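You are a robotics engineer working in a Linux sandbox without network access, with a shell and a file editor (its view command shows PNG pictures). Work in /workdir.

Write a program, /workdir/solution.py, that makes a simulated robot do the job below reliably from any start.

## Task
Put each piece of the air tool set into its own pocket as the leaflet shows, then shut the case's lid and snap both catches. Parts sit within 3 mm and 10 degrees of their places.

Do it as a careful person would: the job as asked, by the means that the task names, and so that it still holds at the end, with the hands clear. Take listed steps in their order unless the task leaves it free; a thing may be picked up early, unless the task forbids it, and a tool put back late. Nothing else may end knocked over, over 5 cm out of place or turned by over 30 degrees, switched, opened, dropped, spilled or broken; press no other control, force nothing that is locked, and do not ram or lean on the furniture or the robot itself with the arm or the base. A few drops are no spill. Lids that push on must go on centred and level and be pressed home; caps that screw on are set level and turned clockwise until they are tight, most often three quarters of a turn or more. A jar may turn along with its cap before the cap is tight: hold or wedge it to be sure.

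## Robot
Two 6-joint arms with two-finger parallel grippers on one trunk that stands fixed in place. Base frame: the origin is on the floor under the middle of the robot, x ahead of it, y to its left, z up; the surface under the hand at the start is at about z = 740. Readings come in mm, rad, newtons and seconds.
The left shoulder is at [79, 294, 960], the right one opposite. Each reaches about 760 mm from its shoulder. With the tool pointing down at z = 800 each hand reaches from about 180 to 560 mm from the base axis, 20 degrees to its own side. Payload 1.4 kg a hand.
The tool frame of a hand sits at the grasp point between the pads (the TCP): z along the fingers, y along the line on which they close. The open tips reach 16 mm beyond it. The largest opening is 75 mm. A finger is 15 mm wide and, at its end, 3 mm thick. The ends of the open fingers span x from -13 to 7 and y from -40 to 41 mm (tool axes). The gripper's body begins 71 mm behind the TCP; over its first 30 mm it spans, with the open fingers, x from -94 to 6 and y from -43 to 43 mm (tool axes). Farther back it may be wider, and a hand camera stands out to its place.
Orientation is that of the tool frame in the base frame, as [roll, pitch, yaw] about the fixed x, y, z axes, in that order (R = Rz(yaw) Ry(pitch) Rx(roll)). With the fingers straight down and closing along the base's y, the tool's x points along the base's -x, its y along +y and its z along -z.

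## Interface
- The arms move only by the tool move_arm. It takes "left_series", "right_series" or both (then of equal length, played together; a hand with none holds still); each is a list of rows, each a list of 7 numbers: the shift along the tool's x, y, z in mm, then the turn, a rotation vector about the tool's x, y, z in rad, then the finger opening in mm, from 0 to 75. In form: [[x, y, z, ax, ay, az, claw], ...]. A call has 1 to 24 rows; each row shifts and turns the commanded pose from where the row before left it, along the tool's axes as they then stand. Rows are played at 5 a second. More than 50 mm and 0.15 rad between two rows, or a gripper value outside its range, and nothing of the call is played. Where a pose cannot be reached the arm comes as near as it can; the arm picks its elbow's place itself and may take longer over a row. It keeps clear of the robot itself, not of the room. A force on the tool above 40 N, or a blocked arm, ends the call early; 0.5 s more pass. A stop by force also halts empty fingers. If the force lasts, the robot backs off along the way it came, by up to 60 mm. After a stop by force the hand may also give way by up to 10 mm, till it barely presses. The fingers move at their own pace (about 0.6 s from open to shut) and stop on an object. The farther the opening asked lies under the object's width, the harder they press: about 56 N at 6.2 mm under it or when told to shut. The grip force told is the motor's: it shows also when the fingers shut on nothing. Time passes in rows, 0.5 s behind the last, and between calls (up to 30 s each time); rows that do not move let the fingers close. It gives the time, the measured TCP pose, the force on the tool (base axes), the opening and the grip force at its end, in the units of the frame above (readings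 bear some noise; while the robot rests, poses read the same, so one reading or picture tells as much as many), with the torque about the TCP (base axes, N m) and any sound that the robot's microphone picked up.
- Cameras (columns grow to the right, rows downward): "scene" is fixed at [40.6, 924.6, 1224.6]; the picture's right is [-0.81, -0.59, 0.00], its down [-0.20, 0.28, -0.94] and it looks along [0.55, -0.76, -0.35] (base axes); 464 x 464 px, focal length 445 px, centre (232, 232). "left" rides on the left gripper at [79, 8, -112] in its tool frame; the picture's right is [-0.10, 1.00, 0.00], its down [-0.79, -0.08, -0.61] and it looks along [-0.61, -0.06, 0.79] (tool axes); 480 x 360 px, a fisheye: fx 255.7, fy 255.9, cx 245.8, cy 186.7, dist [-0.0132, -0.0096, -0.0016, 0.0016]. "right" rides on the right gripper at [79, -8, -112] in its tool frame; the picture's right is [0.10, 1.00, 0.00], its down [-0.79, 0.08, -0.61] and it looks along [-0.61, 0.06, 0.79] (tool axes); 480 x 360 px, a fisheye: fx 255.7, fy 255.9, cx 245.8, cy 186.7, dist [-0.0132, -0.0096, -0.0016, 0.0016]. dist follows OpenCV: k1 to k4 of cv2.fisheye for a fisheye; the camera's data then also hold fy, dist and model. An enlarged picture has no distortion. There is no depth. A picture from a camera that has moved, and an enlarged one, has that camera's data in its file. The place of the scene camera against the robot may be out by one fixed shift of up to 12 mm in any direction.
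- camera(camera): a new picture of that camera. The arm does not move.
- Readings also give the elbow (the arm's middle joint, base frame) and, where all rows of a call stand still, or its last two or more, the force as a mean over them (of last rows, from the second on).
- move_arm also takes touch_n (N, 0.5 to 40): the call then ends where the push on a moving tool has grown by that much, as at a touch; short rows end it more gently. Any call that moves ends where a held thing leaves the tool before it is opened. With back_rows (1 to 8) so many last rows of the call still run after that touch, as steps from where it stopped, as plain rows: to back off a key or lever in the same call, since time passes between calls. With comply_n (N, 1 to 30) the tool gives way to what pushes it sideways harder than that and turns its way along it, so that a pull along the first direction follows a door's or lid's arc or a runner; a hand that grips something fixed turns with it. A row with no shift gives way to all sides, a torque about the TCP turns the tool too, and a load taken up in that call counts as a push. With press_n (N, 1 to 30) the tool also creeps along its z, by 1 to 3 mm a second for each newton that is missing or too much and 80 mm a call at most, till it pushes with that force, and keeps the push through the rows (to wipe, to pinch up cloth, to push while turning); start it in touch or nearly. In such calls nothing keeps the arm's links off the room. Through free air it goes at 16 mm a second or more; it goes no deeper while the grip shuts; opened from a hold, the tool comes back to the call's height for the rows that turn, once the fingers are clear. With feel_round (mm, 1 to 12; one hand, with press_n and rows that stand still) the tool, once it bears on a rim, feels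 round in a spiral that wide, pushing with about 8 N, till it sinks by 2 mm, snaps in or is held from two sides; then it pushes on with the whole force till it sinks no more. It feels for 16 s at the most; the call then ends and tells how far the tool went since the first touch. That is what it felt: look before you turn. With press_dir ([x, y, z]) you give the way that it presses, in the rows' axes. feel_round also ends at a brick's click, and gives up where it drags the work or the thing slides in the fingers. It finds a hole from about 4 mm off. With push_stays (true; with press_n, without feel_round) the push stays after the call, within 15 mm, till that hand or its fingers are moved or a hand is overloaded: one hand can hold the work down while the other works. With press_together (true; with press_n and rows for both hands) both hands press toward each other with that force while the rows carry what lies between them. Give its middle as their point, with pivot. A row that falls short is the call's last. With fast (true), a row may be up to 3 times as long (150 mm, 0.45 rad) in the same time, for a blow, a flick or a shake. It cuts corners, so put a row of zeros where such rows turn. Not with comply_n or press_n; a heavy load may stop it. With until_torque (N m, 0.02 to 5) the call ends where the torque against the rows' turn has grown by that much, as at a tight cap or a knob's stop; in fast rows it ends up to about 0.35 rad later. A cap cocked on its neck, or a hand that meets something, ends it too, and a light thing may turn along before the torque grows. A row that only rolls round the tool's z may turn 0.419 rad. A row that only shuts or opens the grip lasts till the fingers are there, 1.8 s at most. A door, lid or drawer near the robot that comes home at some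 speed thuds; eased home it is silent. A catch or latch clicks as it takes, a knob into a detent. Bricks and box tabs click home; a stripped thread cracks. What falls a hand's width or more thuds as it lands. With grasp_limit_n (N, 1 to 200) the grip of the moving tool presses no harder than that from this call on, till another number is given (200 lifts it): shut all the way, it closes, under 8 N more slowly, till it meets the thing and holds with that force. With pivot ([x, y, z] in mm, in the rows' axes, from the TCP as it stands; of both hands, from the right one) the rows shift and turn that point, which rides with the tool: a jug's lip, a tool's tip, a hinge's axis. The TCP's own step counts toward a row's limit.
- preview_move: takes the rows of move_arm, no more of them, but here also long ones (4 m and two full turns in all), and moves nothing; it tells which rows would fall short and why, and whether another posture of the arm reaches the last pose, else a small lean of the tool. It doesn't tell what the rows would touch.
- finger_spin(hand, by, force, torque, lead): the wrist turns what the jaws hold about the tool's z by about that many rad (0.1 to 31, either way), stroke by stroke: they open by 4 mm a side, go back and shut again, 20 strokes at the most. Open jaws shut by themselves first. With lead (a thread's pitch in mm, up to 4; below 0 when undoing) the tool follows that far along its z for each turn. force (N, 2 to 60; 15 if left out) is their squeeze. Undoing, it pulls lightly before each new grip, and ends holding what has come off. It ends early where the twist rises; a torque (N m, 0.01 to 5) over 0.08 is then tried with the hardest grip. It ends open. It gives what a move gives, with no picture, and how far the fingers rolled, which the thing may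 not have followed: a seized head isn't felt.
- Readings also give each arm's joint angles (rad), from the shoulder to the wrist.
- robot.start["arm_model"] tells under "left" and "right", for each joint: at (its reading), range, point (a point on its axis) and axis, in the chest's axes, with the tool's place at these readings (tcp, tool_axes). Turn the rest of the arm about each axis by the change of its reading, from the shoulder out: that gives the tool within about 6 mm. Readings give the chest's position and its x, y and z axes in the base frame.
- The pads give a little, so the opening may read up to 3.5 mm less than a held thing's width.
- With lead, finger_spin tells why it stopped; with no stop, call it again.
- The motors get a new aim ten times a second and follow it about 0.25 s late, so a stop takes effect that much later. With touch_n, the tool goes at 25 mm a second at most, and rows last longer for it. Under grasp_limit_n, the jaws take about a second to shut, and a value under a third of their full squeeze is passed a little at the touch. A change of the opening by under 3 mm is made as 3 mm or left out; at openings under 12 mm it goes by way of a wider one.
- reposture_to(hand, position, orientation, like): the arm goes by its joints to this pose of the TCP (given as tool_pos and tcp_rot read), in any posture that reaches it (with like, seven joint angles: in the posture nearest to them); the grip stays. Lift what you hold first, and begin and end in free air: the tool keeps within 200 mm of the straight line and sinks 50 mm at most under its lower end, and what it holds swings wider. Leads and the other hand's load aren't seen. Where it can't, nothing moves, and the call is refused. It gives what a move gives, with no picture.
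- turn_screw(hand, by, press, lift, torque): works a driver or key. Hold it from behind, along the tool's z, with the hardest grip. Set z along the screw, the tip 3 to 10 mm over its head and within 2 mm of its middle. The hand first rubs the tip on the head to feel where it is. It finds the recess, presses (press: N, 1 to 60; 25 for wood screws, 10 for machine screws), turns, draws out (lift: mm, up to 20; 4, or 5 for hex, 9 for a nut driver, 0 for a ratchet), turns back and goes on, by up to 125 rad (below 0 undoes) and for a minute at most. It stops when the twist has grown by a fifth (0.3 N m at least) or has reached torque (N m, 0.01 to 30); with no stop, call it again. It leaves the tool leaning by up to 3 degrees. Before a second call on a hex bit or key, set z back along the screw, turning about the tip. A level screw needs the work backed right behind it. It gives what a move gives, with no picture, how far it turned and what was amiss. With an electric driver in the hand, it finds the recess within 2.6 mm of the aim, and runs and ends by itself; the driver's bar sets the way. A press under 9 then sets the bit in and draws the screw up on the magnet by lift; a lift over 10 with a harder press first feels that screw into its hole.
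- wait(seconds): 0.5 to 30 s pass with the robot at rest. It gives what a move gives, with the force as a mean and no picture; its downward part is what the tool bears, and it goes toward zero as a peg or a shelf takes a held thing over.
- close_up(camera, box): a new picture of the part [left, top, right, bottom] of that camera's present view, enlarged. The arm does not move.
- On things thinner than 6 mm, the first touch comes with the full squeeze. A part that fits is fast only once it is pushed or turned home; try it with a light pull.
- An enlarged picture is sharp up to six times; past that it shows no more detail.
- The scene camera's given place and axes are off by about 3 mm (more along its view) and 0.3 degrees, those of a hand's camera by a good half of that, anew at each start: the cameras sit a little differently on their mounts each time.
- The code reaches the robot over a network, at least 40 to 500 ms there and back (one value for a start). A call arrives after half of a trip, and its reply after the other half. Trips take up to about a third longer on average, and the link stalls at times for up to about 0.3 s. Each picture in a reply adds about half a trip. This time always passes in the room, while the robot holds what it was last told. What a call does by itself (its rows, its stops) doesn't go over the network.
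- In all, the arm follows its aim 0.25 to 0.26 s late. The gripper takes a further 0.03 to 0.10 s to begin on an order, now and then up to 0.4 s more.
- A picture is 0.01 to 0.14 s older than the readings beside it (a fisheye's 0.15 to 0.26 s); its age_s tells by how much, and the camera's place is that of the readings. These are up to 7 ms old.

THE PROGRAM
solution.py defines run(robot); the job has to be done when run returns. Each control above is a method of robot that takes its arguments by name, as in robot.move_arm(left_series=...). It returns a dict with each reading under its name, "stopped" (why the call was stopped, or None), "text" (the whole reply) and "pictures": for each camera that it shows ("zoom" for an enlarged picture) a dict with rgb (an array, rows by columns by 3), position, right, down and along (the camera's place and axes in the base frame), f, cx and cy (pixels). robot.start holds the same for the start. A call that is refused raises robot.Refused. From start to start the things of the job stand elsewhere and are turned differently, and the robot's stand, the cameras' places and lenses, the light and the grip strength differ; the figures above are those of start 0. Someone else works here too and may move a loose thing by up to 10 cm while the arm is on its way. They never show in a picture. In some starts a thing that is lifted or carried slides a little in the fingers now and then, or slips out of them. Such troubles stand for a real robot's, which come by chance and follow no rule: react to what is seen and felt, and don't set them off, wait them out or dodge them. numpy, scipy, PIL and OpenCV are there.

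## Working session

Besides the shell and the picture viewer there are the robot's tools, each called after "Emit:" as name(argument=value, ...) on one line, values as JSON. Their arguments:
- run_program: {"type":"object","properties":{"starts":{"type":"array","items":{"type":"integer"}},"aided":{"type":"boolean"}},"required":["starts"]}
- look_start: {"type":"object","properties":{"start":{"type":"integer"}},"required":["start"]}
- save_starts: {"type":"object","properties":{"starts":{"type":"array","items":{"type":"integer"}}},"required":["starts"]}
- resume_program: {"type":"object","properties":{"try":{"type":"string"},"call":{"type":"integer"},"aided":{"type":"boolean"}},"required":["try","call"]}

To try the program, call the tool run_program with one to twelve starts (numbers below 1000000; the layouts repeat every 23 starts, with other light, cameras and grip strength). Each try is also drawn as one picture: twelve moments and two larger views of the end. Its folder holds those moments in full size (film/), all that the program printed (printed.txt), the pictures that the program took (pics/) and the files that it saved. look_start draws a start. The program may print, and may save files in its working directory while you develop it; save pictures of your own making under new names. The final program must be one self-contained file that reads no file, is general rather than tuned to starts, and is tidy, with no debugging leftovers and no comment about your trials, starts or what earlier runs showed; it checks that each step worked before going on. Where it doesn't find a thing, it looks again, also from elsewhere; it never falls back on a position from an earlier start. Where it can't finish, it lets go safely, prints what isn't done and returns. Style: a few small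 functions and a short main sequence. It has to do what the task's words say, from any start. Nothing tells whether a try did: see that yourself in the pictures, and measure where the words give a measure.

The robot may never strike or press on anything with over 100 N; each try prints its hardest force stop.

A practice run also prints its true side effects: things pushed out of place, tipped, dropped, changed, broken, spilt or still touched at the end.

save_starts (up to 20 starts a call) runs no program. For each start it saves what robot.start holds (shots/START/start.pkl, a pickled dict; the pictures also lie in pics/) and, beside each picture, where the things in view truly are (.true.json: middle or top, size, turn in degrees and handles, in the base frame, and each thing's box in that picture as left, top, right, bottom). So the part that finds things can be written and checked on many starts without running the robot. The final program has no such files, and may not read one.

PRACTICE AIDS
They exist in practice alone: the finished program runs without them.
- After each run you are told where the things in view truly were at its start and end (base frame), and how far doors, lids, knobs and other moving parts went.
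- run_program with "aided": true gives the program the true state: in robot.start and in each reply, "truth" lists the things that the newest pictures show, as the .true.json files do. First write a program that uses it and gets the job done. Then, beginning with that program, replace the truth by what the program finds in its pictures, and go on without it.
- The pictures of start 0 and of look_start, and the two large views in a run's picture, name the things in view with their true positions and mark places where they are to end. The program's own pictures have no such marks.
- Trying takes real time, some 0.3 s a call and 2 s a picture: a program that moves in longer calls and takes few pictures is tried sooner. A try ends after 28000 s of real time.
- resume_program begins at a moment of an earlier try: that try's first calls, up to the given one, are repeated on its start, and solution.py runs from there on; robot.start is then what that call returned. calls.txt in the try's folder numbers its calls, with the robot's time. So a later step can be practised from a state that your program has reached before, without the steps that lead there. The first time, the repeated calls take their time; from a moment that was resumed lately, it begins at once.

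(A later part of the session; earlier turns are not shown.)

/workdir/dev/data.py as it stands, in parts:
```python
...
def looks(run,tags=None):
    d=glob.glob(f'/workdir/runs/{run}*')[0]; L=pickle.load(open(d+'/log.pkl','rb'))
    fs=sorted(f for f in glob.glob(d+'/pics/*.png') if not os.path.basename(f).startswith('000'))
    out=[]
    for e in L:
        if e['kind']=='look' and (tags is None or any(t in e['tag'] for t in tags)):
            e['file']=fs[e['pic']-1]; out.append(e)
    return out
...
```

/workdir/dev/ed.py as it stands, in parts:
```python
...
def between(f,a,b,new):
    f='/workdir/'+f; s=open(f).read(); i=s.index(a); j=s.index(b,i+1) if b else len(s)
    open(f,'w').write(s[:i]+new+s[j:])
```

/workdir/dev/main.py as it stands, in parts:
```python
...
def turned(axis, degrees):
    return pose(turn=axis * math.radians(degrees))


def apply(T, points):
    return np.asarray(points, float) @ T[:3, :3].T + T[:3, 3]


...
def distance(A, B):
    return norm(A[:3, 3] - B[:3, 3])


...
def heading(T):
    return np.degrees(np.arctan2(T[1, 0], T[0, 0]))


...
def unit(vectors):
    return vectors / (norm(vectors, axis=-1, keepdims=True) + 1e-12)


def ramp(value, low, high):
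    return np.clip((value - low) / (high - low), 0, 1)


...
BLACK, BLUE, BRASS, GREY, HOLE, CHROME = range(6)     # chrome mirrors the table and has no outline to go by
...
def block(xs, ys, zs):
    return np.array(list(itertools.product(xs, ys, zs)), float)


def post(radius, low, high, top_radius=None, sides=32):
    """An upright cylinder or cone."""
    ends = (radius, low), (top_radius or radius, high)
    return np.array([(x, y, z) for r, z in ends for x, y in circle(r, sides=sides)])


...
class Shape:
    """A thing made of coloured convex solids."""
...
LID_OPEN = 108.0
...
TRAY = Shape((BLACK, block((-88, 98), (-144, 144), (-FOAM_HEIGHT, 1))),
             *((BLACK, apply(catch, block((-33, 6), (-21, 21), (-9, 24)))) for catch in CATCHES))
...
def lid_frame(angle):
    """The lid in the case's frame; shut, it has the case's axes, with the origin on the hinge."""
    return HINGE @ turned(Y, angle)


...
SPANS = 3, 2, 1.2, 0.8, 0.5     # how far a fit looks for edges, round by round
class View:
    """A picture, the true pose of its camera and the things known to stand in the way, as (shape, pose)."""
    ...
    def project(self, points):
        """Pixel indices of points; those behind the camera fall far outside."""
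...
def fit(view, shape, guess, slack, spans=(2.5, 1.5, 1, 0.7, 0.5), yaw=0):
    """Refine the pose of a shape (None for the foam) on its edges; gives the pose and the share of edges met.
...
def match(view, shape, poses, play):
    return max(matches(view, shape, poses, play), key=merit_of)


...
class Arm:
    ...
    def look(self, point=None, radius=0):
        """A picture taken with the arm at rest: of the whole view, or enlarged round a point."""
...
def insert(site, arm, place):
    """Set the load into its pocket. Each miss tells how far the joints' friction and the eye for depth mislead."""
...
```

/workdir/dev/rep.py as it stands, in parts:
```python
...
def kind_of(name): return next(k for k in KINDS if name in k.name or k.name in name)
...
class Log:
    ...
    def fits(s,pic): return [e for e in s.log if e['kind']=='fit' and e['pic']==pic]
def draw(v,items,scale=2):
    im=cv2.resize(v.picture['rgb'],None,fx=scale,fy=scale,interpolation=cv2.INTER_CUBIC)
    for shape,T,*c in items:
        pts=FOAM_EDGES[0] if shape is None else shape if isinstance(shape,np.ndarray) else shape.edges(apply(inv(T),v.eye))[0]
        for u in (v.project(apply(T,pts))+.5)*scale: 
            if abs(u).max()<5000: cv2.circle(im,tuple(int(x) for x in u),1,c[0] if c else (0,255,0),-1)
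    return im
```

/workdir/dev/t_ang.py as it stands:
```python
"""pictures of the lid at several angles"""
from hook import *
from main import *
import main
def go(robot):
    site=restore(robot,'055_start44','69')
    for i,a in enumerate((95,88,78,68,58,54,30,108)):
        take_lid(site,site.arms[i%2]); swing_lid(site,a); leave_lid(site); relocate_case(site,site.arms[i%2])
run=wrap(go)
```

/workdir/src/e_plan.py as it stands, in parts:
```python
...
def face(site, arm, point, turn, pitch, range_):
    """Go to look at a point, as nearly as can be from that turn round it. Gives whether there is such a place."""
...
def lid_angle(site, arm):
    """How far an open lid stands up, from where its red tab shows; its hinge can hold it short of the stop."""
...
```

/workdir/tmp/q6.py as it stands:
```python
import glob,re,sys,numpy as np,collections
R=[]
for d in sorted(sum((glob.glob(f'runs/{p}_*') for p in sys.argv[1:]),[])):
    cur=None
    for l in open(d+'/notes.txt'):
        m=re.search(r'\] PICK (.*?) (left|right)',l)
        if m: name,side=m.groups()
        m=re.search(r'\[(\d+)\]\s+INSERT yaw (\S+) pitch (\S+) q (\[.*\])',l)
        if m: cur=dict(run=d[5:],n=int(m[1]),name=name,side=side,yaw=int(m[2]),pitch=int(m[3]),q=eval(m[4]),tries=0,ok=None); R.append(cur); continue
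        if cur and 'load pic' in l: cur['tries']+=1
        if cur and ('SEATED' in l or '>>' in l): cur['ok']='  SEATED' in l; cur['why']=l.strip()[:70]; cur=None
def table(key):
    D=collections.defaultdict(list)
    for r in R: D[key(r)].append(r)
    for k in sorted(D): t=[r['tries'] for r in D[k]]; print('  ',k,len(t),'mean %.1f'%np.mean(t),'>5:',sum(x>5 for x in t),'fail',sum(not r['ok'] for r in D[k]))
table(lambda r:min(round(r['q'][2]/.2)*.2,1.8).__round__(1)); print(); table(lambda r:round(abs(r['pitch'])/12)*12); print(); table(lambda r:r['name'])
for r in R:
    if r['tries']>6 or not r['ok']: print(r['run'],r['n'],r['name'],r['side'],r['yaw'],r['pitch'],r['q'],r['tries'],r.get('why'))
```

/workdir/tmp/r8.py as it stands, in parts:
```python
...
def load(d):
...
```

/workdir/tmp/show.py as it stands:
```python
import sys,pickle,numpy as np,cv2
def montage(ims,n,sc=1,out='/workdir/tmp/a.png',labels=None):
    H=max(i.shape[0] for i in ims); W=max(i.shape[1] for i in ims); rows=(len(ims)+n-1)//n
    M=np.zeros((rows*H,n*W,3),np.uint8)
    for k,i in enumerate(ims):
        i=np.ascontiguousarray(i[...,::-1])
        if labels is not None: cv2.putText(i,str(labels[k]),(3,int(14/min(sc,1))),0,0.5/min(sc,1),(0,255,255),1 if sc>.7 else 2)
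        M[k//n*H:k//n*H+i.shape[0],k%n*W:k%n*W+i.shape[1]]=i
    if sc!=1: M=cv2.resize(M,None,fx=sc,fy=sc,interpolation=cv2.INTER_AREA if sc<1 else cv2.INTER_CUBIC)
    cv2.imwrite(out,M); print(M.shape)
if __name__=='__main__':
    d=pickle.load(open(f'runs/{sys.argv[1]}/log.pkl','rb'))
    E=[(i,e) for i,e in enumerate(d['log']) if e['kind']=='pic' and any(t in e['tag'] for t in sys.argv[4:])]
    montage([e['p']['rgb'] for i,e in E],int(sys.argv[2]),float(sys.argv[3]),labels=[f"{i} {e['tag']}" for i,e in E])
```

View /workdir/tmp/a.png

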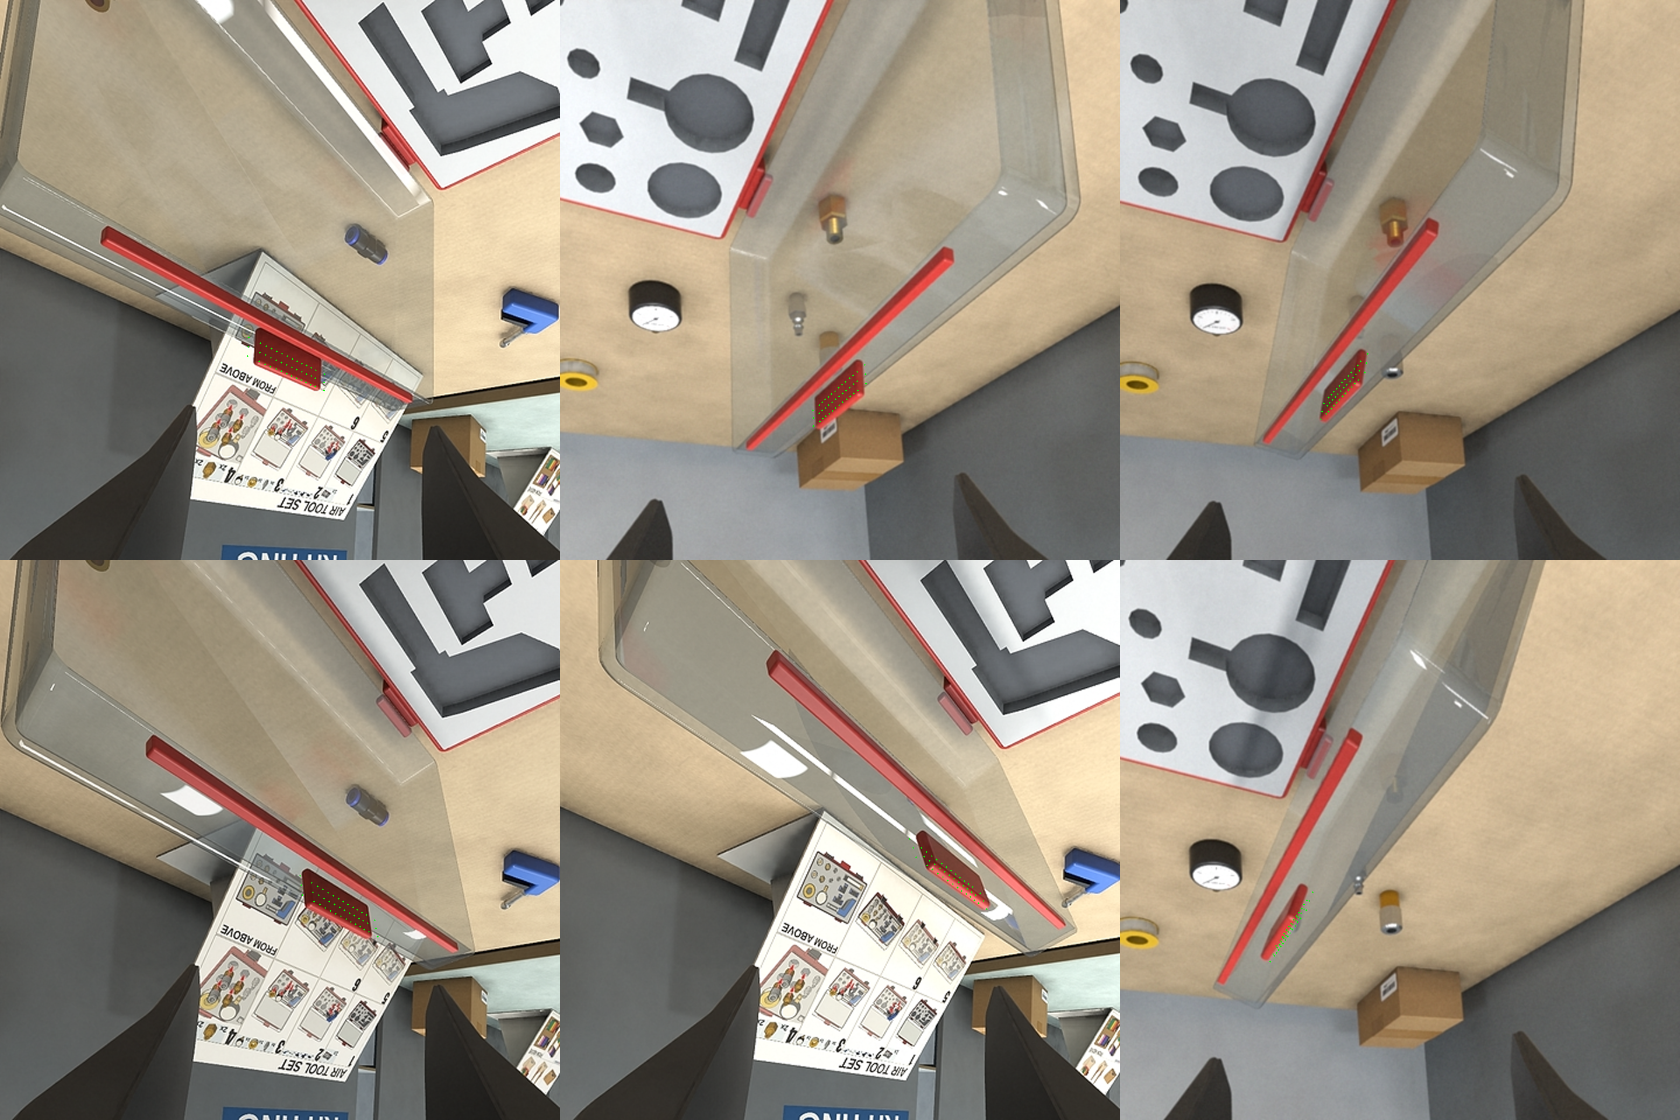

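```bash
cd /workdir; export OMP_NUM_THREADS=1 OPENBLAS_NUM_THREADS=1; cat > tmp/ed2.py <<'E'
import sys; sys.path.insert(0,'/workdir/dev')
from ed import *
between('src/e_plan.py','def lid_angle','def relocate_case','''def lid_angle(site, arm):
    """How far an open lid stands up, from where its red tab shows; its hinge can hold it short of the stop."""
    middle = apply(site.case, (100, 0, 150))
    if not face(site, arm, middle, -25, -45, 280):
        return LID_OPEN
    view = arm.look(middle, 130)
    red = ramp(np.log((view.rgb[..., 0] + 8) / (view.rgb[..., 1] + 8)), 0.3, 0.7)

    def redness(angle, ys):
        pixels = view.project(apply(site.case @ lid_frame(angle), block((-190, -185, -180), ys, [15])))
        return map_coordinates(red, pixels.T[::-1], order=1).mean()

    merit, angle = max((redness(a, range(-22, 23, 4)) - redness(a, (-55, -40, 40, 55)) / 2, a)
                       for a in np.arange(LID_OPEN, 45, -0.5))
    return angle if merit > 0.55 and angle < 98 else LID_OPEN


''')
E
./py tmp/ed2.py; python3 build.py dev t_ang; sed -i 's/(95,88,78,68,58,54,30,108)/(91,84,72,64,58,54,30,108)/' dev/t_ang.py; sed -n 86,125p runs/055_start29/notes.txt | cut -c1-200
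```

```text
2092 lines
[231] PICK steel nipple right [ 512.8 -125.5  760.5] z0 0.00 yaw -73 pitch 14 tilt 1 w 16.40 t 531.70
[240]   load pic 105 met 0.75 n 10 gap 15.60 grip [ 0.5 -0.1 -5.7  0.4 -3.2 -2.7]
[240]  INSERT yaw -63 pitch -18 q [0.65, 0.86, 1.49, 0.73, 1.26, 1.75] z -4.39
[242]   load pic 106 met 0.63 n 2 gap 15.60 grip [ 0.5 -0.1 -5.7  0.4 -3.2 -2.7]
[242]     case met 0.92 miss [ 1.2 -3.1 17.8 -0.5 -0.1 -0.5] z 13.41 znom 9.61 mid [-42.4  -4.7  33.9] TRUE [-42.  -2.  39.] yaw 57 tilt 4 case [402.0,
[244]     case met 0.84 miss [ 1.4 -1.4 -1.  -0.4 -0.3 -0.2] z -5.35 znom -9.15 mid [-42.3  -3.1  15.2] TRUE [-41.   0.  20.] yaw 57 tilt 4 case [402.0,
[252]   NOT SEATED pic 108 steel nipple met 0.35 [-0.5 -1.1 -0. ] mid [-43.6  -1.8  10.5] TRUE [-39. -21.   8.] yaw 96 tilt 90 case [402.0
[252] checkpoint 252 252
[259] JUDGE pic 111 steel nipple [360.1  43.1 772. ] True [(0.96, 91), (0.89, 91), (0.62, 38)] loose [(array([360.6,  24.1, 772.7]), 91)] TRUE [363.0, 29.0, 772.0] 90
[259] checkpoint 259 259
[259] checkpoint 259 259
[261]   again pic 112 steel nipple (array([-9.1,  8.8,  0. ]), 1)
[261] PICK steel nipple left [347.1  37.  772.7] z0 33.95 yaw -60 pitch -48 tilt 93 w 16.40 t 630.50
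[269] >> Setback: the jaws missed the steel nipple.
[269] checkpoint 269 269
[272] RELOCATE pic 114 left met 0.96 [404.3  45.7] 0.22
[272] checkpoint 272 272
[276]   again pic 115 steel nipple False
[276] checkpoint 276 276
[284] JUDGE pic 118 steel nipple [347.1  37.  772. ] True [(1.01, 91), (0.66, 111), (0.66, 35)] loose [(array([361.7,  16.5, 772.2]), 91)] TRUE [341.0, 17.0, 774.0] 0
[284] checkpoint 284 284
[284] checkpoint 284 284
[284] checkpoint 284 284
[284] checkpoint 284 284
[286]   again pic 119 steel nipple (array([11.5,  4.9,  0. ]), 1)
[286] PICK steel nipple left [360.3  33.9 772.2] z0 30.70 yaw -86 pitch -33 tilt 86 w 16.40 t 733.30
[292] >> Setback: the jaws missed the steel nipple.
[292] checkpoint 292 292
[295] RELOCATE pic 121 left met 0.99 [403.8  45.2] 0.21
[295] checkpoint 295 295
[297]   again pic 122 steel nipple (array([-1.6,  6.3,  0. ]), -1)
[297] PICK steel nipple left [358.7  40.2 772.2] z0 31.83 yaw -81 pitch -34 tilt 89 w 16.40 t 765.70
[303] >> Setback: the jaws missed the steel nipple.
[303] checkpoint 303 303
[306] RELOCATE pic 124 left met 0.99 [404.   44.8] 0.25
[306] checkpoint 306 306
[310]   again pic 125 steel nipple False
[310] checkpoint 310 310
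[318] JUDGE pic 128 steel nipple [358.7  40.2 772. ] False [(0.86, 99), (0.75, 134), (0.74, 135)] loose [] TRUE [357.0, 14.0, 772.0] 90
[320] SUSPECTS pic 129 steel nipple [358.7  40.2 772. ] [(1.06, 34), (1.06, 33), (1.06, 123)] [array([384.4, -18. , 783.3]), array([339.1,  85.2, 775.2]), array([341.6, -17.3, 783.3])]
```

Emit:
resume_program(try="055_start44", call=69, aided=true)

```text
start 44: the program ran to its end; ended at 421 s after 140 calls; force stops 0; side effects: none; picture: runs/059_start44/film.png
truly, at the start (base frame, mm): blow gun middle [627.0, 319.0, 751.0], turned 39.0 degrees; dial gauge middle [564.0, -380.0, 752.0], turned 11.0 degrees; thread tape roll middle [502.0, -550.0, 749.0], turned -69.0 degrees; tire chuck middle [494.0, 192.0, 749.0], turned -128.0 degrees; quick coupler middle [760.0, -381.0, 762.0], turned 101.0 degrees; hex reducer middle [348.0, -230.0, 755.0], turned 43.0 degrees; quick coupler middle [373.0, -449.0, 762.0], turned 120.0 degrees; hex reducer middle [669.0, -199.0, 755.0], turned 35.0 degrees; steel nipple middle [399.0, -339.0, 760.0], turned -82.0 degrees; steel nipple middle [424.0, -413.0, 760.0], turned -174.0 degrees; steel nipple middle [693.0, -323.0, 760.0], turned -83.0 degrees; tee connector middle [405.0, 152.0, 748.0], turned 33.0 degrees; elbow connector middle [421.0, 289.0, 748.0], turned -1.0 degrees; straight connector middle [690.0, 82.0, 748.0], turned 96.0 degrees; left case catch middle [396.0, -15.0, 757.0], turned to 60.0 degrees (shut 0.0, open 60.0); air tool case middle [502.0, -100.0, 752.0], turned -90.0 degrees
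truly, at the end (base frame, mm): blow gun middle [627.0, 319.0, 751.0], turned 39.0 degrees; dial gauge middle [564.0, -380.0, 752.0], turned 11.0 degrees; thread tape roll middle [502.0, -550.0, 749.0], turned -69.0 degrees; tire chuck middle [494.0, 192.0, 749.0], turned -128.0 degrees; quick coupler middle [760.0, -381.0, 762.0], turned 101.0 degrees; hex reducer middle [669.0, -199.0, 755.0], turned 35.0 degrees; steel nipple middle [693.0, -323.0, 760.0], turned -83.0 degrees; tee connector middle [405.0, 152.0, 748.0], turned 33.0 degrees; elbow connector middle [421.0, 289.0, 748.0], turned -1.0 degrees; straight connector middle [690.0, 82.0, 748.0], turned 96.0 degrees; clear case lid middle [649.0, -98.0, 843.0], turned to 108.0 degrees (shut 0.0, open 108.0); air tool case middle [500.0, -100.0, 752.0], turned -89.0 degrees; left case catch middle [394.0, -16.0, 757.0], turned to 60.0 degrees (shut 0.0, open 60.0)
truly, parts that move: left case catch turns from 0 (shut) to 60 (open) degrees: 60 at the start, 60 to 60 on the way, 60 at the end; right case catch turns from 0 (shut) to 60 (open) degrees: 60 at the start, 60 to 60 on the way, 60 at the end; clear case lid turns from 0 (shut) to 108 (open) degrees: 108 at the start, -0 to 108 on the way, 108 at the end
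real 108.89 cpu 20.13 calls 209 pics 38
```

```bash
cd /workdir; cut -c1-150 runs/059*/notes.txt | grep -v "reply: None"
```

```text
[74] RELOCATE pic 2 left met 1.00 [505.8 -96. ] 0.09 lid 108.00 [108.0]
[76] TAB pic 3 left [ 3.5  1.  -2.6] met 0.94
[79] SWING left 108.00 91 gap 49.80
[86] RELOCATE pic 5 left met 1.00 [506.4 -96.1] 0.41 lid 93.50 [92.5]
[91] RELOCATE pic 7 right met 1.00 [507.6 -96.7] 0.55 lid 93.00 [92.5]
[93] TAB pic 8 right [ 4.7 -1.9 -1. ] met 0.95
[97] SWING right 93.00 84 gap 49.80
[104] RELOCATE pic 10 right met 1.00 [507.6 -96.6] 0.42 lid 83.50 [83.1]
[109] RELOCATE pic 12 left met 1.00 [506.4 -96.3] 0.35 lid 84.00 [83.1]
[111] TAB pic 13 left [ 1.8  4.4 -0.7] met 0.99
[115] SWING left 84.00 72 gap 50.00
[122] RELOCATE pic 15 left met 1.00 [506.6 -96.6] 0.68 lid 71.50 [70.9]
[127] RELOCATE pic 17 right met 1.00 [508.2 -96.7] 0.65 lid 71.00 [70.9]
[129] TAB pic 18 right [ 1.5 -3.7 -2.3] met 0.88
[132] SWING right 71.00 64 gap 50.00
[139] RELOCATE pic 20 right met 1.00 [507.6 -96.8] 0.58 lid 63.50 [63.6]
[144] RELOCATE pic 22 left met 1.00 [507.3 -95.5] 0.56 lid 63.00 [63.6]
[146] TAB pic 23 left [4.1 3.6 0.3] met 0.97
[151] SWING left 63.00 58 gap 50.30
[158] RELOCATE pic 25 left met 1.00 [507.1 -96.1] 0.59 lid 58.50 [58.7]
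[163] RELOCATE pic 27 right met 1.00 [508.3 -97.4] 0.58 lid 58.00 [58.7]
[165] TAB pic 28 right [ 3.1 -2.2  0. ] met 1.00
[170] SWING right 58.00 54 gap 50.10
[177] RELOCATE pic 30 right met 1.00 [507.4 -97.2] 0.54 lid 54.00 [54.2]
[182] RELOCATE pic 32 left met 1.00 [507.  -95.7] 0.57 lid 54.50 [54.2]
[184] TAB pic 33 left [ 1.2  1.  -0.9] met 1.00
[189] SWING left 54.50 30 gap 49.80
[194] RELOCATE pic 34 left met 0.92 [505.1 -95.4] 0.40 lid 0 [-0.0]
[197] RELOCATE pic 35 right met 0.95 [506.8 -96.2] 0.47 lid 0 [-0.0]
[199] TAB pic 36 right [ 0.2  0.5 -0.5] met 0.85
[201] SWING right 0 108 gap 50.00
[209] RELOCATE pic 38 right met 1.00 [505.3 -96.2] 1.04 lid 108.00 [108.0]
[209] real 108.89 cpu 20.13 calls 209 pics 38
```

```bash
cd /workdir; export OMP_NUM_THREADS=1 OPENBLAS_NUM_THREADS=1; cat > tmp/t8.py <<'E'
import sys; sys.path.insert(0,'/workdir/dev')
from rep import *
L=Log('055_start29'); ims=[]; k=kind_of('nipple')
for pic in (103,104,105,109,110,111,112,113,119,120,122,123):
    v=L.view(pic); fs=[f for f in L.fits(pic) if f['name']=='steel nipple']; e=L.looks[pic]
    items=[]
    if fs and pic not in (109,110,111):
        f=max(fs,key=lambda f:f['met']); items=[(k.shape,f['T']),(k.shape,fs[0]['guess'],(255,0,0))]; print(pic,e['tag'],[round(x['met'],2) for x in fs][:6],apply(f['T'],k.shape.middle),apply(fs[0]['guess'],k.shape.middle),[t['centre'] for t in e['truth'] if 'nipple' in t['name']])
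    ims.append(cv2.resize(draw(v,items,2)[200:760,200:760],(420,420)))
montage(ims,4)
E
./py tmp/t8.py
```

```text
103 look_at_table [np.float32(0.76), np.float32(0.74), np.float32(0.75), 0.0, 0.0] [ 512.8 -125.5  753.6] [ 512.9 -126.5  760.5] [[341.0, 17.0, 774.0], [379.0, 17.0, 774.0], [515.0, -120.0, 760.0]]
104 look_at_table [np.float32(0.7), np.float32(0.69)] [ 514.  -128.2  747.8] [ 512.8 -125.5  760.5] [[341.0, 17.0, 774.0], [379.0, 17.0, 774.0], [515.0, -120.0, 760.0]]
105 see_load [np.float32(0.44), np.float32(0.53), np.float32(0.75), np.float32(0.39), np.float32(0.31), np.float32(0.57)] [ 513.6 -129.4  766.4] [ 513.3 -128.4  762.5] [[341.0, 17.0, 774.0], [379.0, 17.0, 774.0], [515.0, -120.0, 776.0]]
112 look_at_part [np.float32(0.26), np.float32(0.63)] [347.1  37.  783.1] [356.2  28.2 772.7] [[341.0, 17.0, 774.0], [379.0, 17.0, 774.0], [363.0, 29.0, 772.0]]
113 look_at_part [np.float32(0.35), np.float32(0.49)] [345.3  30.5 781.3] [347.1  37.  772.7] [[341.0, 17.0, 774.0], [379.0, 17.0, 774.0], [363.0, 29.0, 772.0]]
119 look_at_part [np.float32(0.22), np.float32(0.52)] [360.3  33.9 776.3] [348.7  29.  772.2] [[341.0, 17.0, 774.0], [379.0, 17.0, 774.0], [362.0, 21.0, 772.0]]
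120 look_at_part [np.float32(0.51), np.float32(0.49)] [359.6  36.5 776.7] [360.3  33.9 772.2] [[341.0, 17.0, 774.0], [379.0, 17.0, 774.0], [362.0, 21.0, 772.0]]
122 look_at_part [np.float32(0.48), np.float32(0.44)] [358.7  40.2 778.3] [360.3  33.9 772.2] [[341.0, 17.0, 774.0], [380.0, 17.0, 774.0], [357.0, 14.0, 772.0]]
123 look_at_part [np.float32(0.26), np.float32(0.29)] [348.5  41.1 780.1] [358.7  40.2 772.2] [[341.0, 17.0, 774.0], [380.0, 17.0, 774.0], [357.0, 14.0, 772.0]]
(1260, 1680, 3)
```

View /workdir/tmp/a.png

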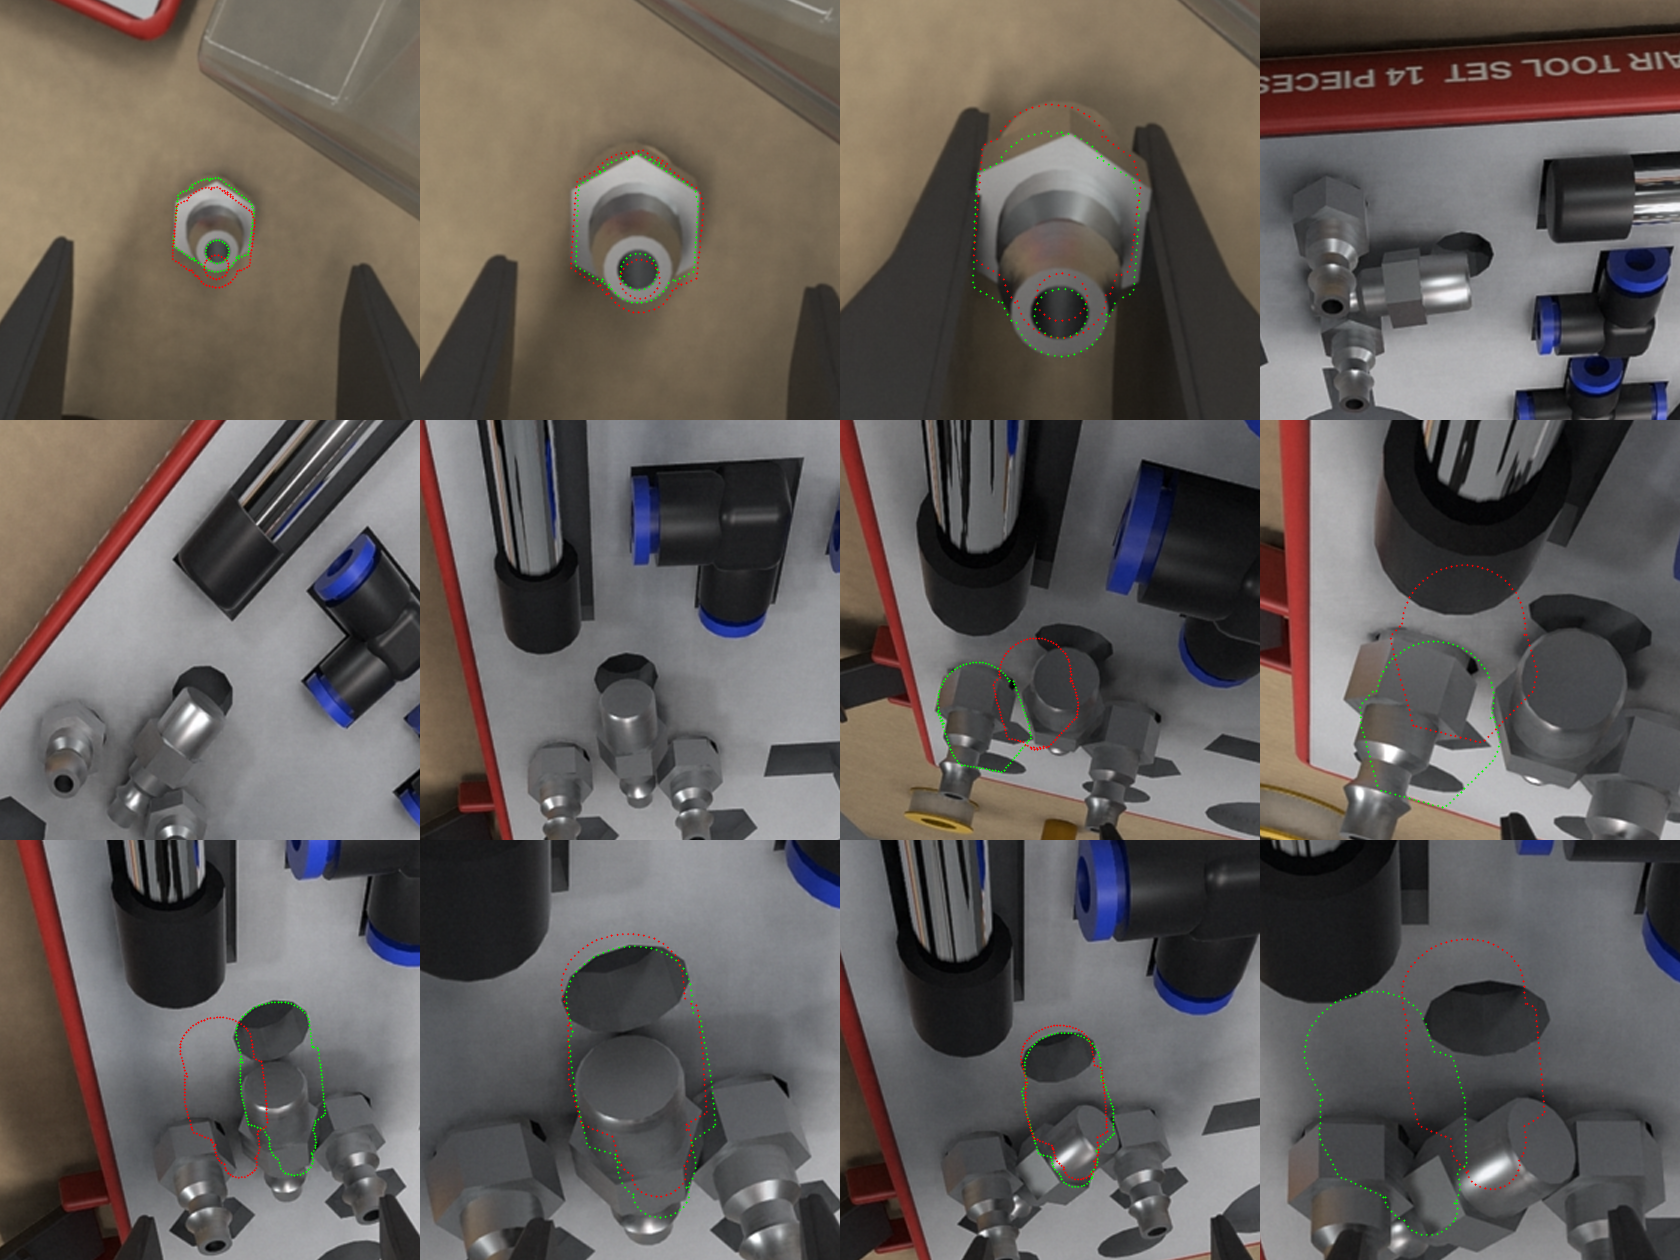

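```bash
cd /workdir; export OMP_NUM_THREADS=1 OPENBLAS_NUM_THREADS=1; cat > tmp/t9.py <<'E'
import sys; sys.path.insert(0,'/workdir/dev')
from rep import *
import os
name=sys.argv[1]; k=kind_of(name); fn=f'tmp/hand_{name}.pkl'
if not os.path.exists(fn):
    rows=[r for r in pickle.load(open('tmp/s9.pkl','rb')) if r['kind']==k.name and r['tries']==0]; D=[]; Ls={}
    for r in rows:
        if r['run'] not in Ls: Ls={r['run']:Log(r['run'])}
        L=Ls[r['run']]; al=(r['true']-r['mid']-(2.6,-.2,0.2))@r['ray']; e=L.looks[r['fresh']]; v=L.view(r['fresh']); T=e['tool']@r['grip']
        d=dict(run=r['run'],pic=r['fresh'],al=al,T=T,tool=e['tool'],guess=L.fits(r['fresh'])[0]['guess'],view=(v.picture,v.camera,v.screens))
        v=L.view(r['fresh']-1); d['before']=(v.picture,v.camera,v.screens); d['bguess']=L.fits(r['fresh']-1)[0]['guess']; D.append(d)
    pickle.dump(D,open(fn,'wb'))
D=pickle.load(open(fn,'rb'))
P=list(zip(k.shape.colours,k.shape.solids))
V={'old':P}
if name=='nipple':
    V['hex']=P+[(6,post(9.5,20.7,20.75,sides=6))]
    V['hex+top']=P[:-1]+[(6,post(9.5,20.7,20.75,sides=6)),(6,post(4,41,41.05)),(BLACK,post(2.3,41.05,41.1))]
for nm,pieces in V.items():
    S=Shape(*pieces); out=[]
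    for d in D:
        v=View(*d['view']); ray=unit(apply(d['T'],k.shape.middle)-v.eye); true=apply(d['T'],k.shape.middle)+d['al']*ray
        T,m=fit(v,S,d['guess'],(0.7,3,3,2,0.3,4),SPANS,heading(inv(d['guess'])@d['tool']@turned(Z,90)))
        v=View(*d['before']); g=d['bguess']
        T2,m2=max((fit(v,S,x,(5,5,4,.3,.3,6),SPANS) for x in (g,match(v,k.shape,[g],14)[1])),key=lambda e:e[1])
        out.append(((true-apply(T,k.shape.middle))@ray,m,T2[2,3]-g[2,3],m2,np.degrees(np.arcsin(-ray[2]))))
    o=np.array(out); good=o[:,1]>0.6
    print(nm,len(o),'hand: good',good.sum(),'al',o[good,0].mean().round(2),o[good,0].std().round(2),np.sort(o[good,0])[[0,1,2,-3,-2,-1]],'met',o[:,1].mean().round(2),'| track dz',o[:,2].mean().round(2),o[:,2].std().round(2),np.sort(o[:,2])[[0,1,2,-3,-2,-1]],'met',o[:,3].mean().round(2),np.sort(o[:,3]*100)[:4])
    print(o[o[:,4]>66]*(1,100,1,100,1))
E
time ./py tmp/t9.py nipple
```

```text
old 106 hand: good 104 al -1.23 1.0 [-3.2 -3.1 -3.   0.8  1.2  1.6] met 0.87 | track dz -1.73 2.14 [-12.7  -7.5  -7.    0.8   0.9   1.4] met 0.82 [65.6 65.8 65.8 68.9]
[[-14.6  44.1 -12.7  69.5  68.5]]
hex 106 hand: good 105 al -0.8 0.82 [-2.4 -2.3 -2.2  1.2  1.2  1.6] met 0.84 | track dz -1.57 1.86 [-6.9 -6.9 -6.   0.9  0.9  1.3] met 0.79 [63.5 64.7 65.  66.1]
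[[-0.2 83.3 -1.4 78.4 68.5]]
hex+top 106 hand: good 105 al -0.99 0.83 [-2.6 -2.6 -2.3  0.9  1.   1.4] met 0.84 | track dz -1.64 1.83 [-7.  -6.9 -6.   0.6  0.7  1.2] met 0.79 [65.4 66.4 66.5 66.6]
[[-0.2 82.8 -1.4 80.4 68.5]]
real	1m44.584s
user	1m39.528s
sys	0m1.965s
```

```bash
cd /workdir; export OMP_NUM_THREADS=1 OPENBLAS_NUM_THREADS=1; sed -i "s/^for nm,pieces in V.items/if name=='reducer': V['hex']=P+[(6,post(10.75,16.8,16.85,sides=6))]\nfor nm,pieces in V.items/" tmp/t9.py; for k in reducer coupler chuck straight; do echo $k; ./py tmp/t9.py $k; done; cat > tmp/t10.py <<'E'
import sys; sys.path.insert(0,'/workdir/dev')
from rep import *
import glob
k=kind_of('nipple'); P=list(zip(k.shape.colours,k.shape.solids)); S=Shape(*P,(6,post(9.5,20.7,20.75,sides=6))); out=[]
for d in sorted(glob.glob('/workdir/runs/055_*')):
    L=Log(d.split('/')[-1])
    for f in L.log:
        if f['kind']=='fit' and f['caller']=='shows_seated' and f['name']==k.name:
            v=L.view(f['pic']); cs=[c for c in L.fits(f['pic']) if c['name']=='case']
            if not cs: continue
            seat=min(k.seats,key=lambda s:distance(cs[-1]['T']@s,f['guess'])); case=cs[-1]['T']
            v.screens+=[(TRAY,case)]+[(k.shape,case@s) for s in k.seats if s is not seat]
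            out.append([f['met']]+[fit(v,x,case@seat,(1,1,.005,.01,.01,1),(2,1.2,.8,.5))[1] for x in (k.shape,S)])
o=np.array(out)*100; print(o.mean(0)); print(o[np.argsort(o[:,2])[:14]].T)
E
./py tmp/t10.py
```

```text
reducer
old 68 hand: good 68 al -0.51 0.77 [-2.  -1.8 -1.7  0.9  1.4  1.7] met 0.96 | track dz -1.14 2.12 [-7.  -6.9 -5.1  2.   2.   2.3] met 0.98 [78.6 79.1 89.7 89.8]
[]
hex 68 hand: good 68 al -1.63 0.9 [-2.9 -2.9 -2.9  0.3  0.5  2. ] met 0.92 | track dz -1.56 2.07 [-7.3 -7.1 -5.4  1.5  1.9  1.9] met 0.85 [75.7 77.1 77.8 78.2]
[]
coupler
old 66 hand: good 64 al 0.01 1.12 [-3.1 -2.3 -1.3  1.8  2.8  4.6] met 0.92 | track dz -2.3 2.4 [-8.5 -7.7 -7.5  0.7  1.4  1.4] met 0.84 [73.  74.2 74.7 74.8]
[]
chuck
old 39 hand: good 39 al -1.03 0.96 [-3.7 -3.5 -3.2  0.1  0.4  0.5] met 0.97 | track dz -2.08 1.05 [-3.9 -3.5 -3.3  0.   0.4  0.4] met 0.94 [79.8 81.6 84.1 88.9]
[[ 0.4 96.1  0.  92.9 70.3]
 [ 0.1 96.6 -2.4 97.7 71.5]
 [ 0.1 98.7 -1.3 96.  71. ]
 [-1.1 98.5 -3.5 98.4 71.5]
 [-0.2 93.5  0.4 95.  71. ]
 [-0.2 95.3 -0.6 93.4 71. ]
 [-0.2 89.8 -0.4 92.7 71.1]
 [-0.6 96.  -2.2 95.1 71.5]]
straight
old 37 hand: good 37 al -0.25 0.66 [-1.4 -1.3 -1.2  0.6  0.8  1.7] met 0.95 | track dz -0.8 0.94 [-2.2 -1.9 -1.9  0.6  1.6  2.2] met 0.96 [93.8 93.9 94.  94.1]
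[]
[68.4 68.3 69.2]
[[ 7.3 14.7 24.3 24.4 21.6 13.  32.  12.6 43.1 34.6 89.8 73.6 72.2 84.7]
 [24.3 24.3 24.3 21.6 21.6 21.6 32.  32.  32.  34.6 72.2 72.2 72.2 68.9]
 [18.3 18.3 18.3 21.1 21.1 21.1 31.3 31.3 31.3 33.1 58.8 58.8 58.8 58.9]]
```

```bash
cd /workdir; export OMP_NUM_THREADS=1 OPENBLAS_NUM_THREADS=1; ./py tmp/q6.py 051 053 055
```

```text
   0.8 17 mean 2.8 >5: 2 fail 2
   1.0 79 mean 1.9 >5: 3 fail 5
   1.2 139 mean 1.5 >5: 1 fail 12
   1.4 95 mean 1.7 >5: 3 fail 13
   1.6 83 mean 1.3 >5: 0 fail 4
   1.8 102 mean 2.0 >5: 7 fail 12

   0 165 mean 1.3 >5: 0 fail 10
   12 213 mean 1.8 >5: 6 fail 26
   24 87 mean 1.9 >5: 6 fail 6
   36 24 mean 2.2 >5: 1 fail 2
   48 25 mean 2.5 >5: 3 fail 4
   60 1 mean 1.0 >5: 0 fail 0

   blow gun 41 mean 2.8 >5: 5 fail 6
   dial gauge 37 mean 2.7 >5: 4 fail 4
   elbow connector 36 mean 1.3 >5: 0 fail 1
   hex reducer 72 mean 1.7 >5: 3 fail 6
   quick coupler 70 mean 1.3 >5: 1 fail 6
   steel nipple 107 mean 1.6 >5: 0 fail 8
   straight connector 38 mean 1.3 >5: 0 fail 2
   tape roll 38 mean 1.6 >5: 0 fail 5
   tee connector 36 mean 1.2 >5: 0 fail 0
   tire chuck 40 mean 1.9 >5: 3 fail 10
051_start46 190 steel nipple right 2 0 [0.51, 0.93, 1.28, 0.93, 1.57, 0.47] 2 [204]   NOT SEATED pic 89 steel nipple met 0.59 [-0.   0.5  0.8] mid [
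051_start46 280 dial gauge right 1 -16 [0.47, 0.91, 1.29, 0.68, 1.69, 0.43] 0 [281] >> Setback: the dial gauge slipped out of the jaws.
051_start47 396 hex reducer right 64 -29 [0.56, 0.92, 1.32, 0.45, 1.31, -0.49] 14 [457] >> Setback: the hex reducer does not go into its pocket.
051_start50 299 steel nipple right 119 0 [0.63, 1.0, 1.15, 1.0, 1.57, -1.45] 2 [322]   NOT SEATED pic 130 steel nipple met 0.32 [ 1.7 -0.9 -0.2] mid 
051_start52 130 tire chuck left 92 -16 [0.28, 0.4, 2.34, 0.32, 1.3, 1.91] 0 [131] >> Setback: the tire chuck slipped out of the jaws.
051_start52 169 blow gun left -13 -16 [0.35, 0.57, 1.91, 0.39, 1.61, 0.12] 14 [226] >> Setback: the blow gun does not go into its pocket.
051_start52 242 blow gun left -12 -15 [0.35, 0.57, 1.9, 0.41, 1.61, 0.14] 8 [280]   SEATED pic 124 blow gun met 0.64 [ 0.7  0.1 -0.2] mid [30.6 63
051_start53 147 tire chuck left 90 -16 [0.3, 0.43, 2.28, 0.35, 1.31, 1.9] 1 [155]   NOT SEATED pic 69 tire chuck met 0.54 [ 0.6 -0.7  0.1] mid [-6
051_start54 131 tire chuck left 93 -15 [0.22, 0.55, 2.06, 0.46, 1.31, 1.84] 1 [139]   NOT SEATED pic 63 tire chuck met 0.50 [ 0.7 -0.4  0. ] mid [-6
051_start59 166 tire chuck right 89 -28 [0.62, 1.17, 0.8, 0.85, 1.18, -0.87] 9 [227]   NOT SEATED pic 101 tire chuck met 0.58 [ 0.8  0.9 -1.3] mid [-
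051_start64 185 blow gun left -16 -16 [0.52, 1.07, 1.0, 0.81, 1.64, 0.23] 7 [217]   SEATED pic 93 blow gun met 0.76 [-1.1  0.2 -0.3] mid [30.6 63.
051_start64 302 dial gauge right 119 -1 [0.48, 1.14, 0.86, 1.14, 1.56, -1.61] 2 [310] >> Setback: the case is not where it was.
051_start64 400 hex reducer right 0 -15 [0.44, 0.62, 1.83, 0.45, 1.69, 0.43] 14 [459] >> Setback: the hex reducer does not go into its pocket.
051_start67 162 tire chuck right 89 -45 [0.41, 0.73, 1.77, 0.24, 0.87, -0.99] 6 [196] >> Setback: the case is not where it was.
053_start70 268 tape roll right 33 -29 [0.5, 1.05, 1.06, 0.53, 1.53, -0.07] 1 [276]   NOT SEATED pic 111 tape roll met 0.28 [-1.  -0.3  0. ] mid [  
053_start70 740 dial gauge left 31 -38 [0.6, 1.11, 0.98, 0.74, 2.16, 1.05] 14 [809] >> Setback: the dial gauge does not go into its pocket.
053_start74 317 dial gauge right -21 -28 [0.59, 0.92, 1.3, 0.62, 1.97, 0.89] 7 [353]   SEATED pic 139 dial gauge met 0.87 [-1.3 -0.7 -0.3] mid [ 35.3
053_start75 205 steel nipple left 2 0 [0.71, 0.76, 1.59, 0.8, 1.57, 0.75] 2 [219]   NOT SEATED pic 97 steel nipple met 0.58 [ 0.8 -0.1  0.2] mid [
053_start76 263 dial gauge right 111 -16 [0.66, 1.04, 1.02, 1.0, 1.31, -1.27] 0 [264] >> Setback: the dial gauge slipped out of the jaws.
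053_start84 134 tire chuck left -89 0 [0.55, 0.71, 1.69, 0.75, 1.57, -1.0] 2 [150]   NOT SEATED pic 70 tire chuck met 0.59 [-0.1  1.2 -1.2] mid [-6
053_start84 187 steel nipple right 61 -16 [0.7, 0.95, 1.21, 0.72, 1.47, -0.36] 1 [190] >> Setback: the steel nipple slipped out of the jaws.
053_start84 210 steel nipple right 59 -17 [0.7, 0.96, 1.19, 0.72, 1.46, -0.33] 1 [222]   NOT SEATED pic 97 steel nipple met 0.60 [ 0.1  0.5 -0.6] mid [
053_start84 339 hex reducer right 60 -15 [0.62, 0.91, 1.29, 0.71, 1.46, -0.42] 0 [340] >> Setback: the hex reducer slipped out of the jaws.
053_start86 230 steel nipple right 122 -1 [0.9, 0.85, 1.42, 0.88, 1.58, -1.24] 1 [240]   NOT SEATED pic 103 steel nipple met 0.60 [-0.7 -0.2 -0. ] mid 
053_start87 508 quick coupler right -1 0 [0.3, 0.79, 1.52, 0.84, 1.57, 0.32] 1 [518]   NOT SEATED pic 207 quick coupler met 0.37 [0.2 1.3 0. ] mid [ 
053_start87 558 tape roll right -1 -14 [0.29, 0.95, 1.22, 0.73, 1.65, 0.29] 1 [560] >> Setback: the case is not where it was.
053_start87 589 tape roll right -1 -15 [0.29, 0.93, 1.25, 0.72, 1.65, 0.3] 1 [591] >> Setback: the case is not where it was.
053_start87 621 tape roll right -1 -15 [0.29, 0.93, 1.24, 0.71, 1.65, 0.29] 1 [623] >> Setback: the case is not where it was.
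053_start87 652 tape roll right -1 -15 [0.29, 0.93, 1.24, 0.72, 1.65, 0.29] 1 [654] >> Setback: the case is not where it was.
053_start87 717 straight connector left -90 -14 [0.62, 0.86, 1.38, 0.76, 1.37, -0.94] 1 [719] >> Setback: the case is not where it was.
053_start88 398 quick coupler right 20 -15 [0.41, 0.85, 1.38, 0.65, 1.58, 0.06] 0 [399] >> Setback: the quick coupler slipped out of the jaws.
053_start88 438 quick coupler right 31 -15 [0.41, 0.85, 1.39, 0.64, 1.54, -0.12] 9 [477] >> Setback: the case is not where it was.
053_start90 372 steel nipple right 0 0 [0.36, 0.86, 1.39, 0.89, 1.57, 0.37] 1 [382]   NOT SEATED pic 162 steel nipple met 0.53 [0.3 0.5 0.1] mid [-6
053_start90 515 hex reducer right -3 -15 [0.32, 0.63, 1.8, 0.47, 1.66, 0.36] 1 [517] >> Setback: the case is not where it was.
053_start90 536 hex reducer right -10 0 [0.5, 0.91, 1.31, 0.92, 1.57, 0.68] 1 [538] >> Setback: the case is not where it was.
055_start27 136 tire chuck left -90 -15 [0.6, 0.91, 1.28, 0.8, 1.35, -0.95] 2 [150]   NOT SEATED pic 70 tire chuck met 0.58 [-0.4  1.6 -1.5] mid [-6
055_start27 382 quick coupler right 0 -15 [0.3, 0.81, 1.47, 0.62, 1.65, 0.29] 0 [383] >> Setback: the quick coupler slipped out of the jaws.
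055_start27 454 quick coupler right 0 -15 [0.34, 0.65, 1.74, 0.51, 1.66, 0.32] 0 [455] >> Setback: the quick coupler slipped out of the jaws.
055_start29 134 tire chuck left 90 -16 [0.32, 0.39, 2.33, 0.33, 1.31, 1.91] 1 [142]   NOT SEATED pic 67 tire chuck met 0.52 [ 0.8 -0.5  0. ] mid [-6
055_start29 240 steel nipple right -63 -18 [0.65, 0.86, 1.49, 0.73, 1.26, 1.75] 1 [252]   NOT SEATED pic 108 steel nipple met 0.35 [-0.5 -1.1 -0. ] mid 
055_start31 153 blow gun left -15 -30 [0.34, 0.59, 1.95, 0.09, 1.61, 0.07] 14 [210] >> Setback: the blow gun does not go into its pocket.
055_start36 144 tire chuck right 90 -51 [0.54, 0.99, 1.34, 0.24, 0.84, -0.81] 14 [207] >> Setback: the tire chuck does not go into its pocket.
055_start36 239 tire chuck right 90 -38 [0.6, 1.07, 1.07, 0.6, 1.04, -0.86] 4 [271]   NOT SEATED pic 119 tire chuck met 0.56 [-0.   0.6 -0.4] mid [-
055_start36 532 quick coupler right 30 -15 [0.4, 0.83, 1.4, 0.64, 1.54, -0.12] 1 [542]   NOT SEATED pic 215 quick coupler met 0.58 [-1.4  0.2  0. ] mid
055_start43 100 elbow connector left 0 -44 [0.83, 0.69, 1.85, 0.01, 2.11, 0.66] 1 [109]   NOT SEATED pic 55 elbow connector met 0.90 [ 2.8 -1.2 -0.7] mi
055_start44 385 hex reducer right -1 -46 [0.41, 0.45, 2.43, -0.5, 1.87, 0.3] 14 [456] >> Setback: the hex reducer does not go into its pocket.
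055_start62 80 straight connector left -89 0 [0.72, 0.82, 1.48, 0.85, 1.57, -0.83] 1 [88]   NOT SEATED pic 47 straight connector met 0.56 [0.4 0.3 3.5] mid
055_start62 343 blow gun left -14 -14 [0.57, 0.78, 1.52, 0.61, 1.65, 0.31] 0 [344] >> Setback: the blow gun slipped out of the jaws.
055_start87 178 blow gun left -13 -17 [0.49, 1.02, 1.07, 0.76, 1.64, 0.25] 14 [245] >> Setback: the blow gun does not go into its pocket.
055_start87 263 blow gun left -14 -15 [0.49, 0.97, 1.15, 0.76, 1.63, 0.23] 1 [265] >> Setback: the case is not where it was.
055_start87 282 blow gun left -15 -28 [0.51, 0.85, 1.44, 0.37, 1.68, 0.21] 0 [283] >> Setback: the blow gun slipped out of the jaws.
```

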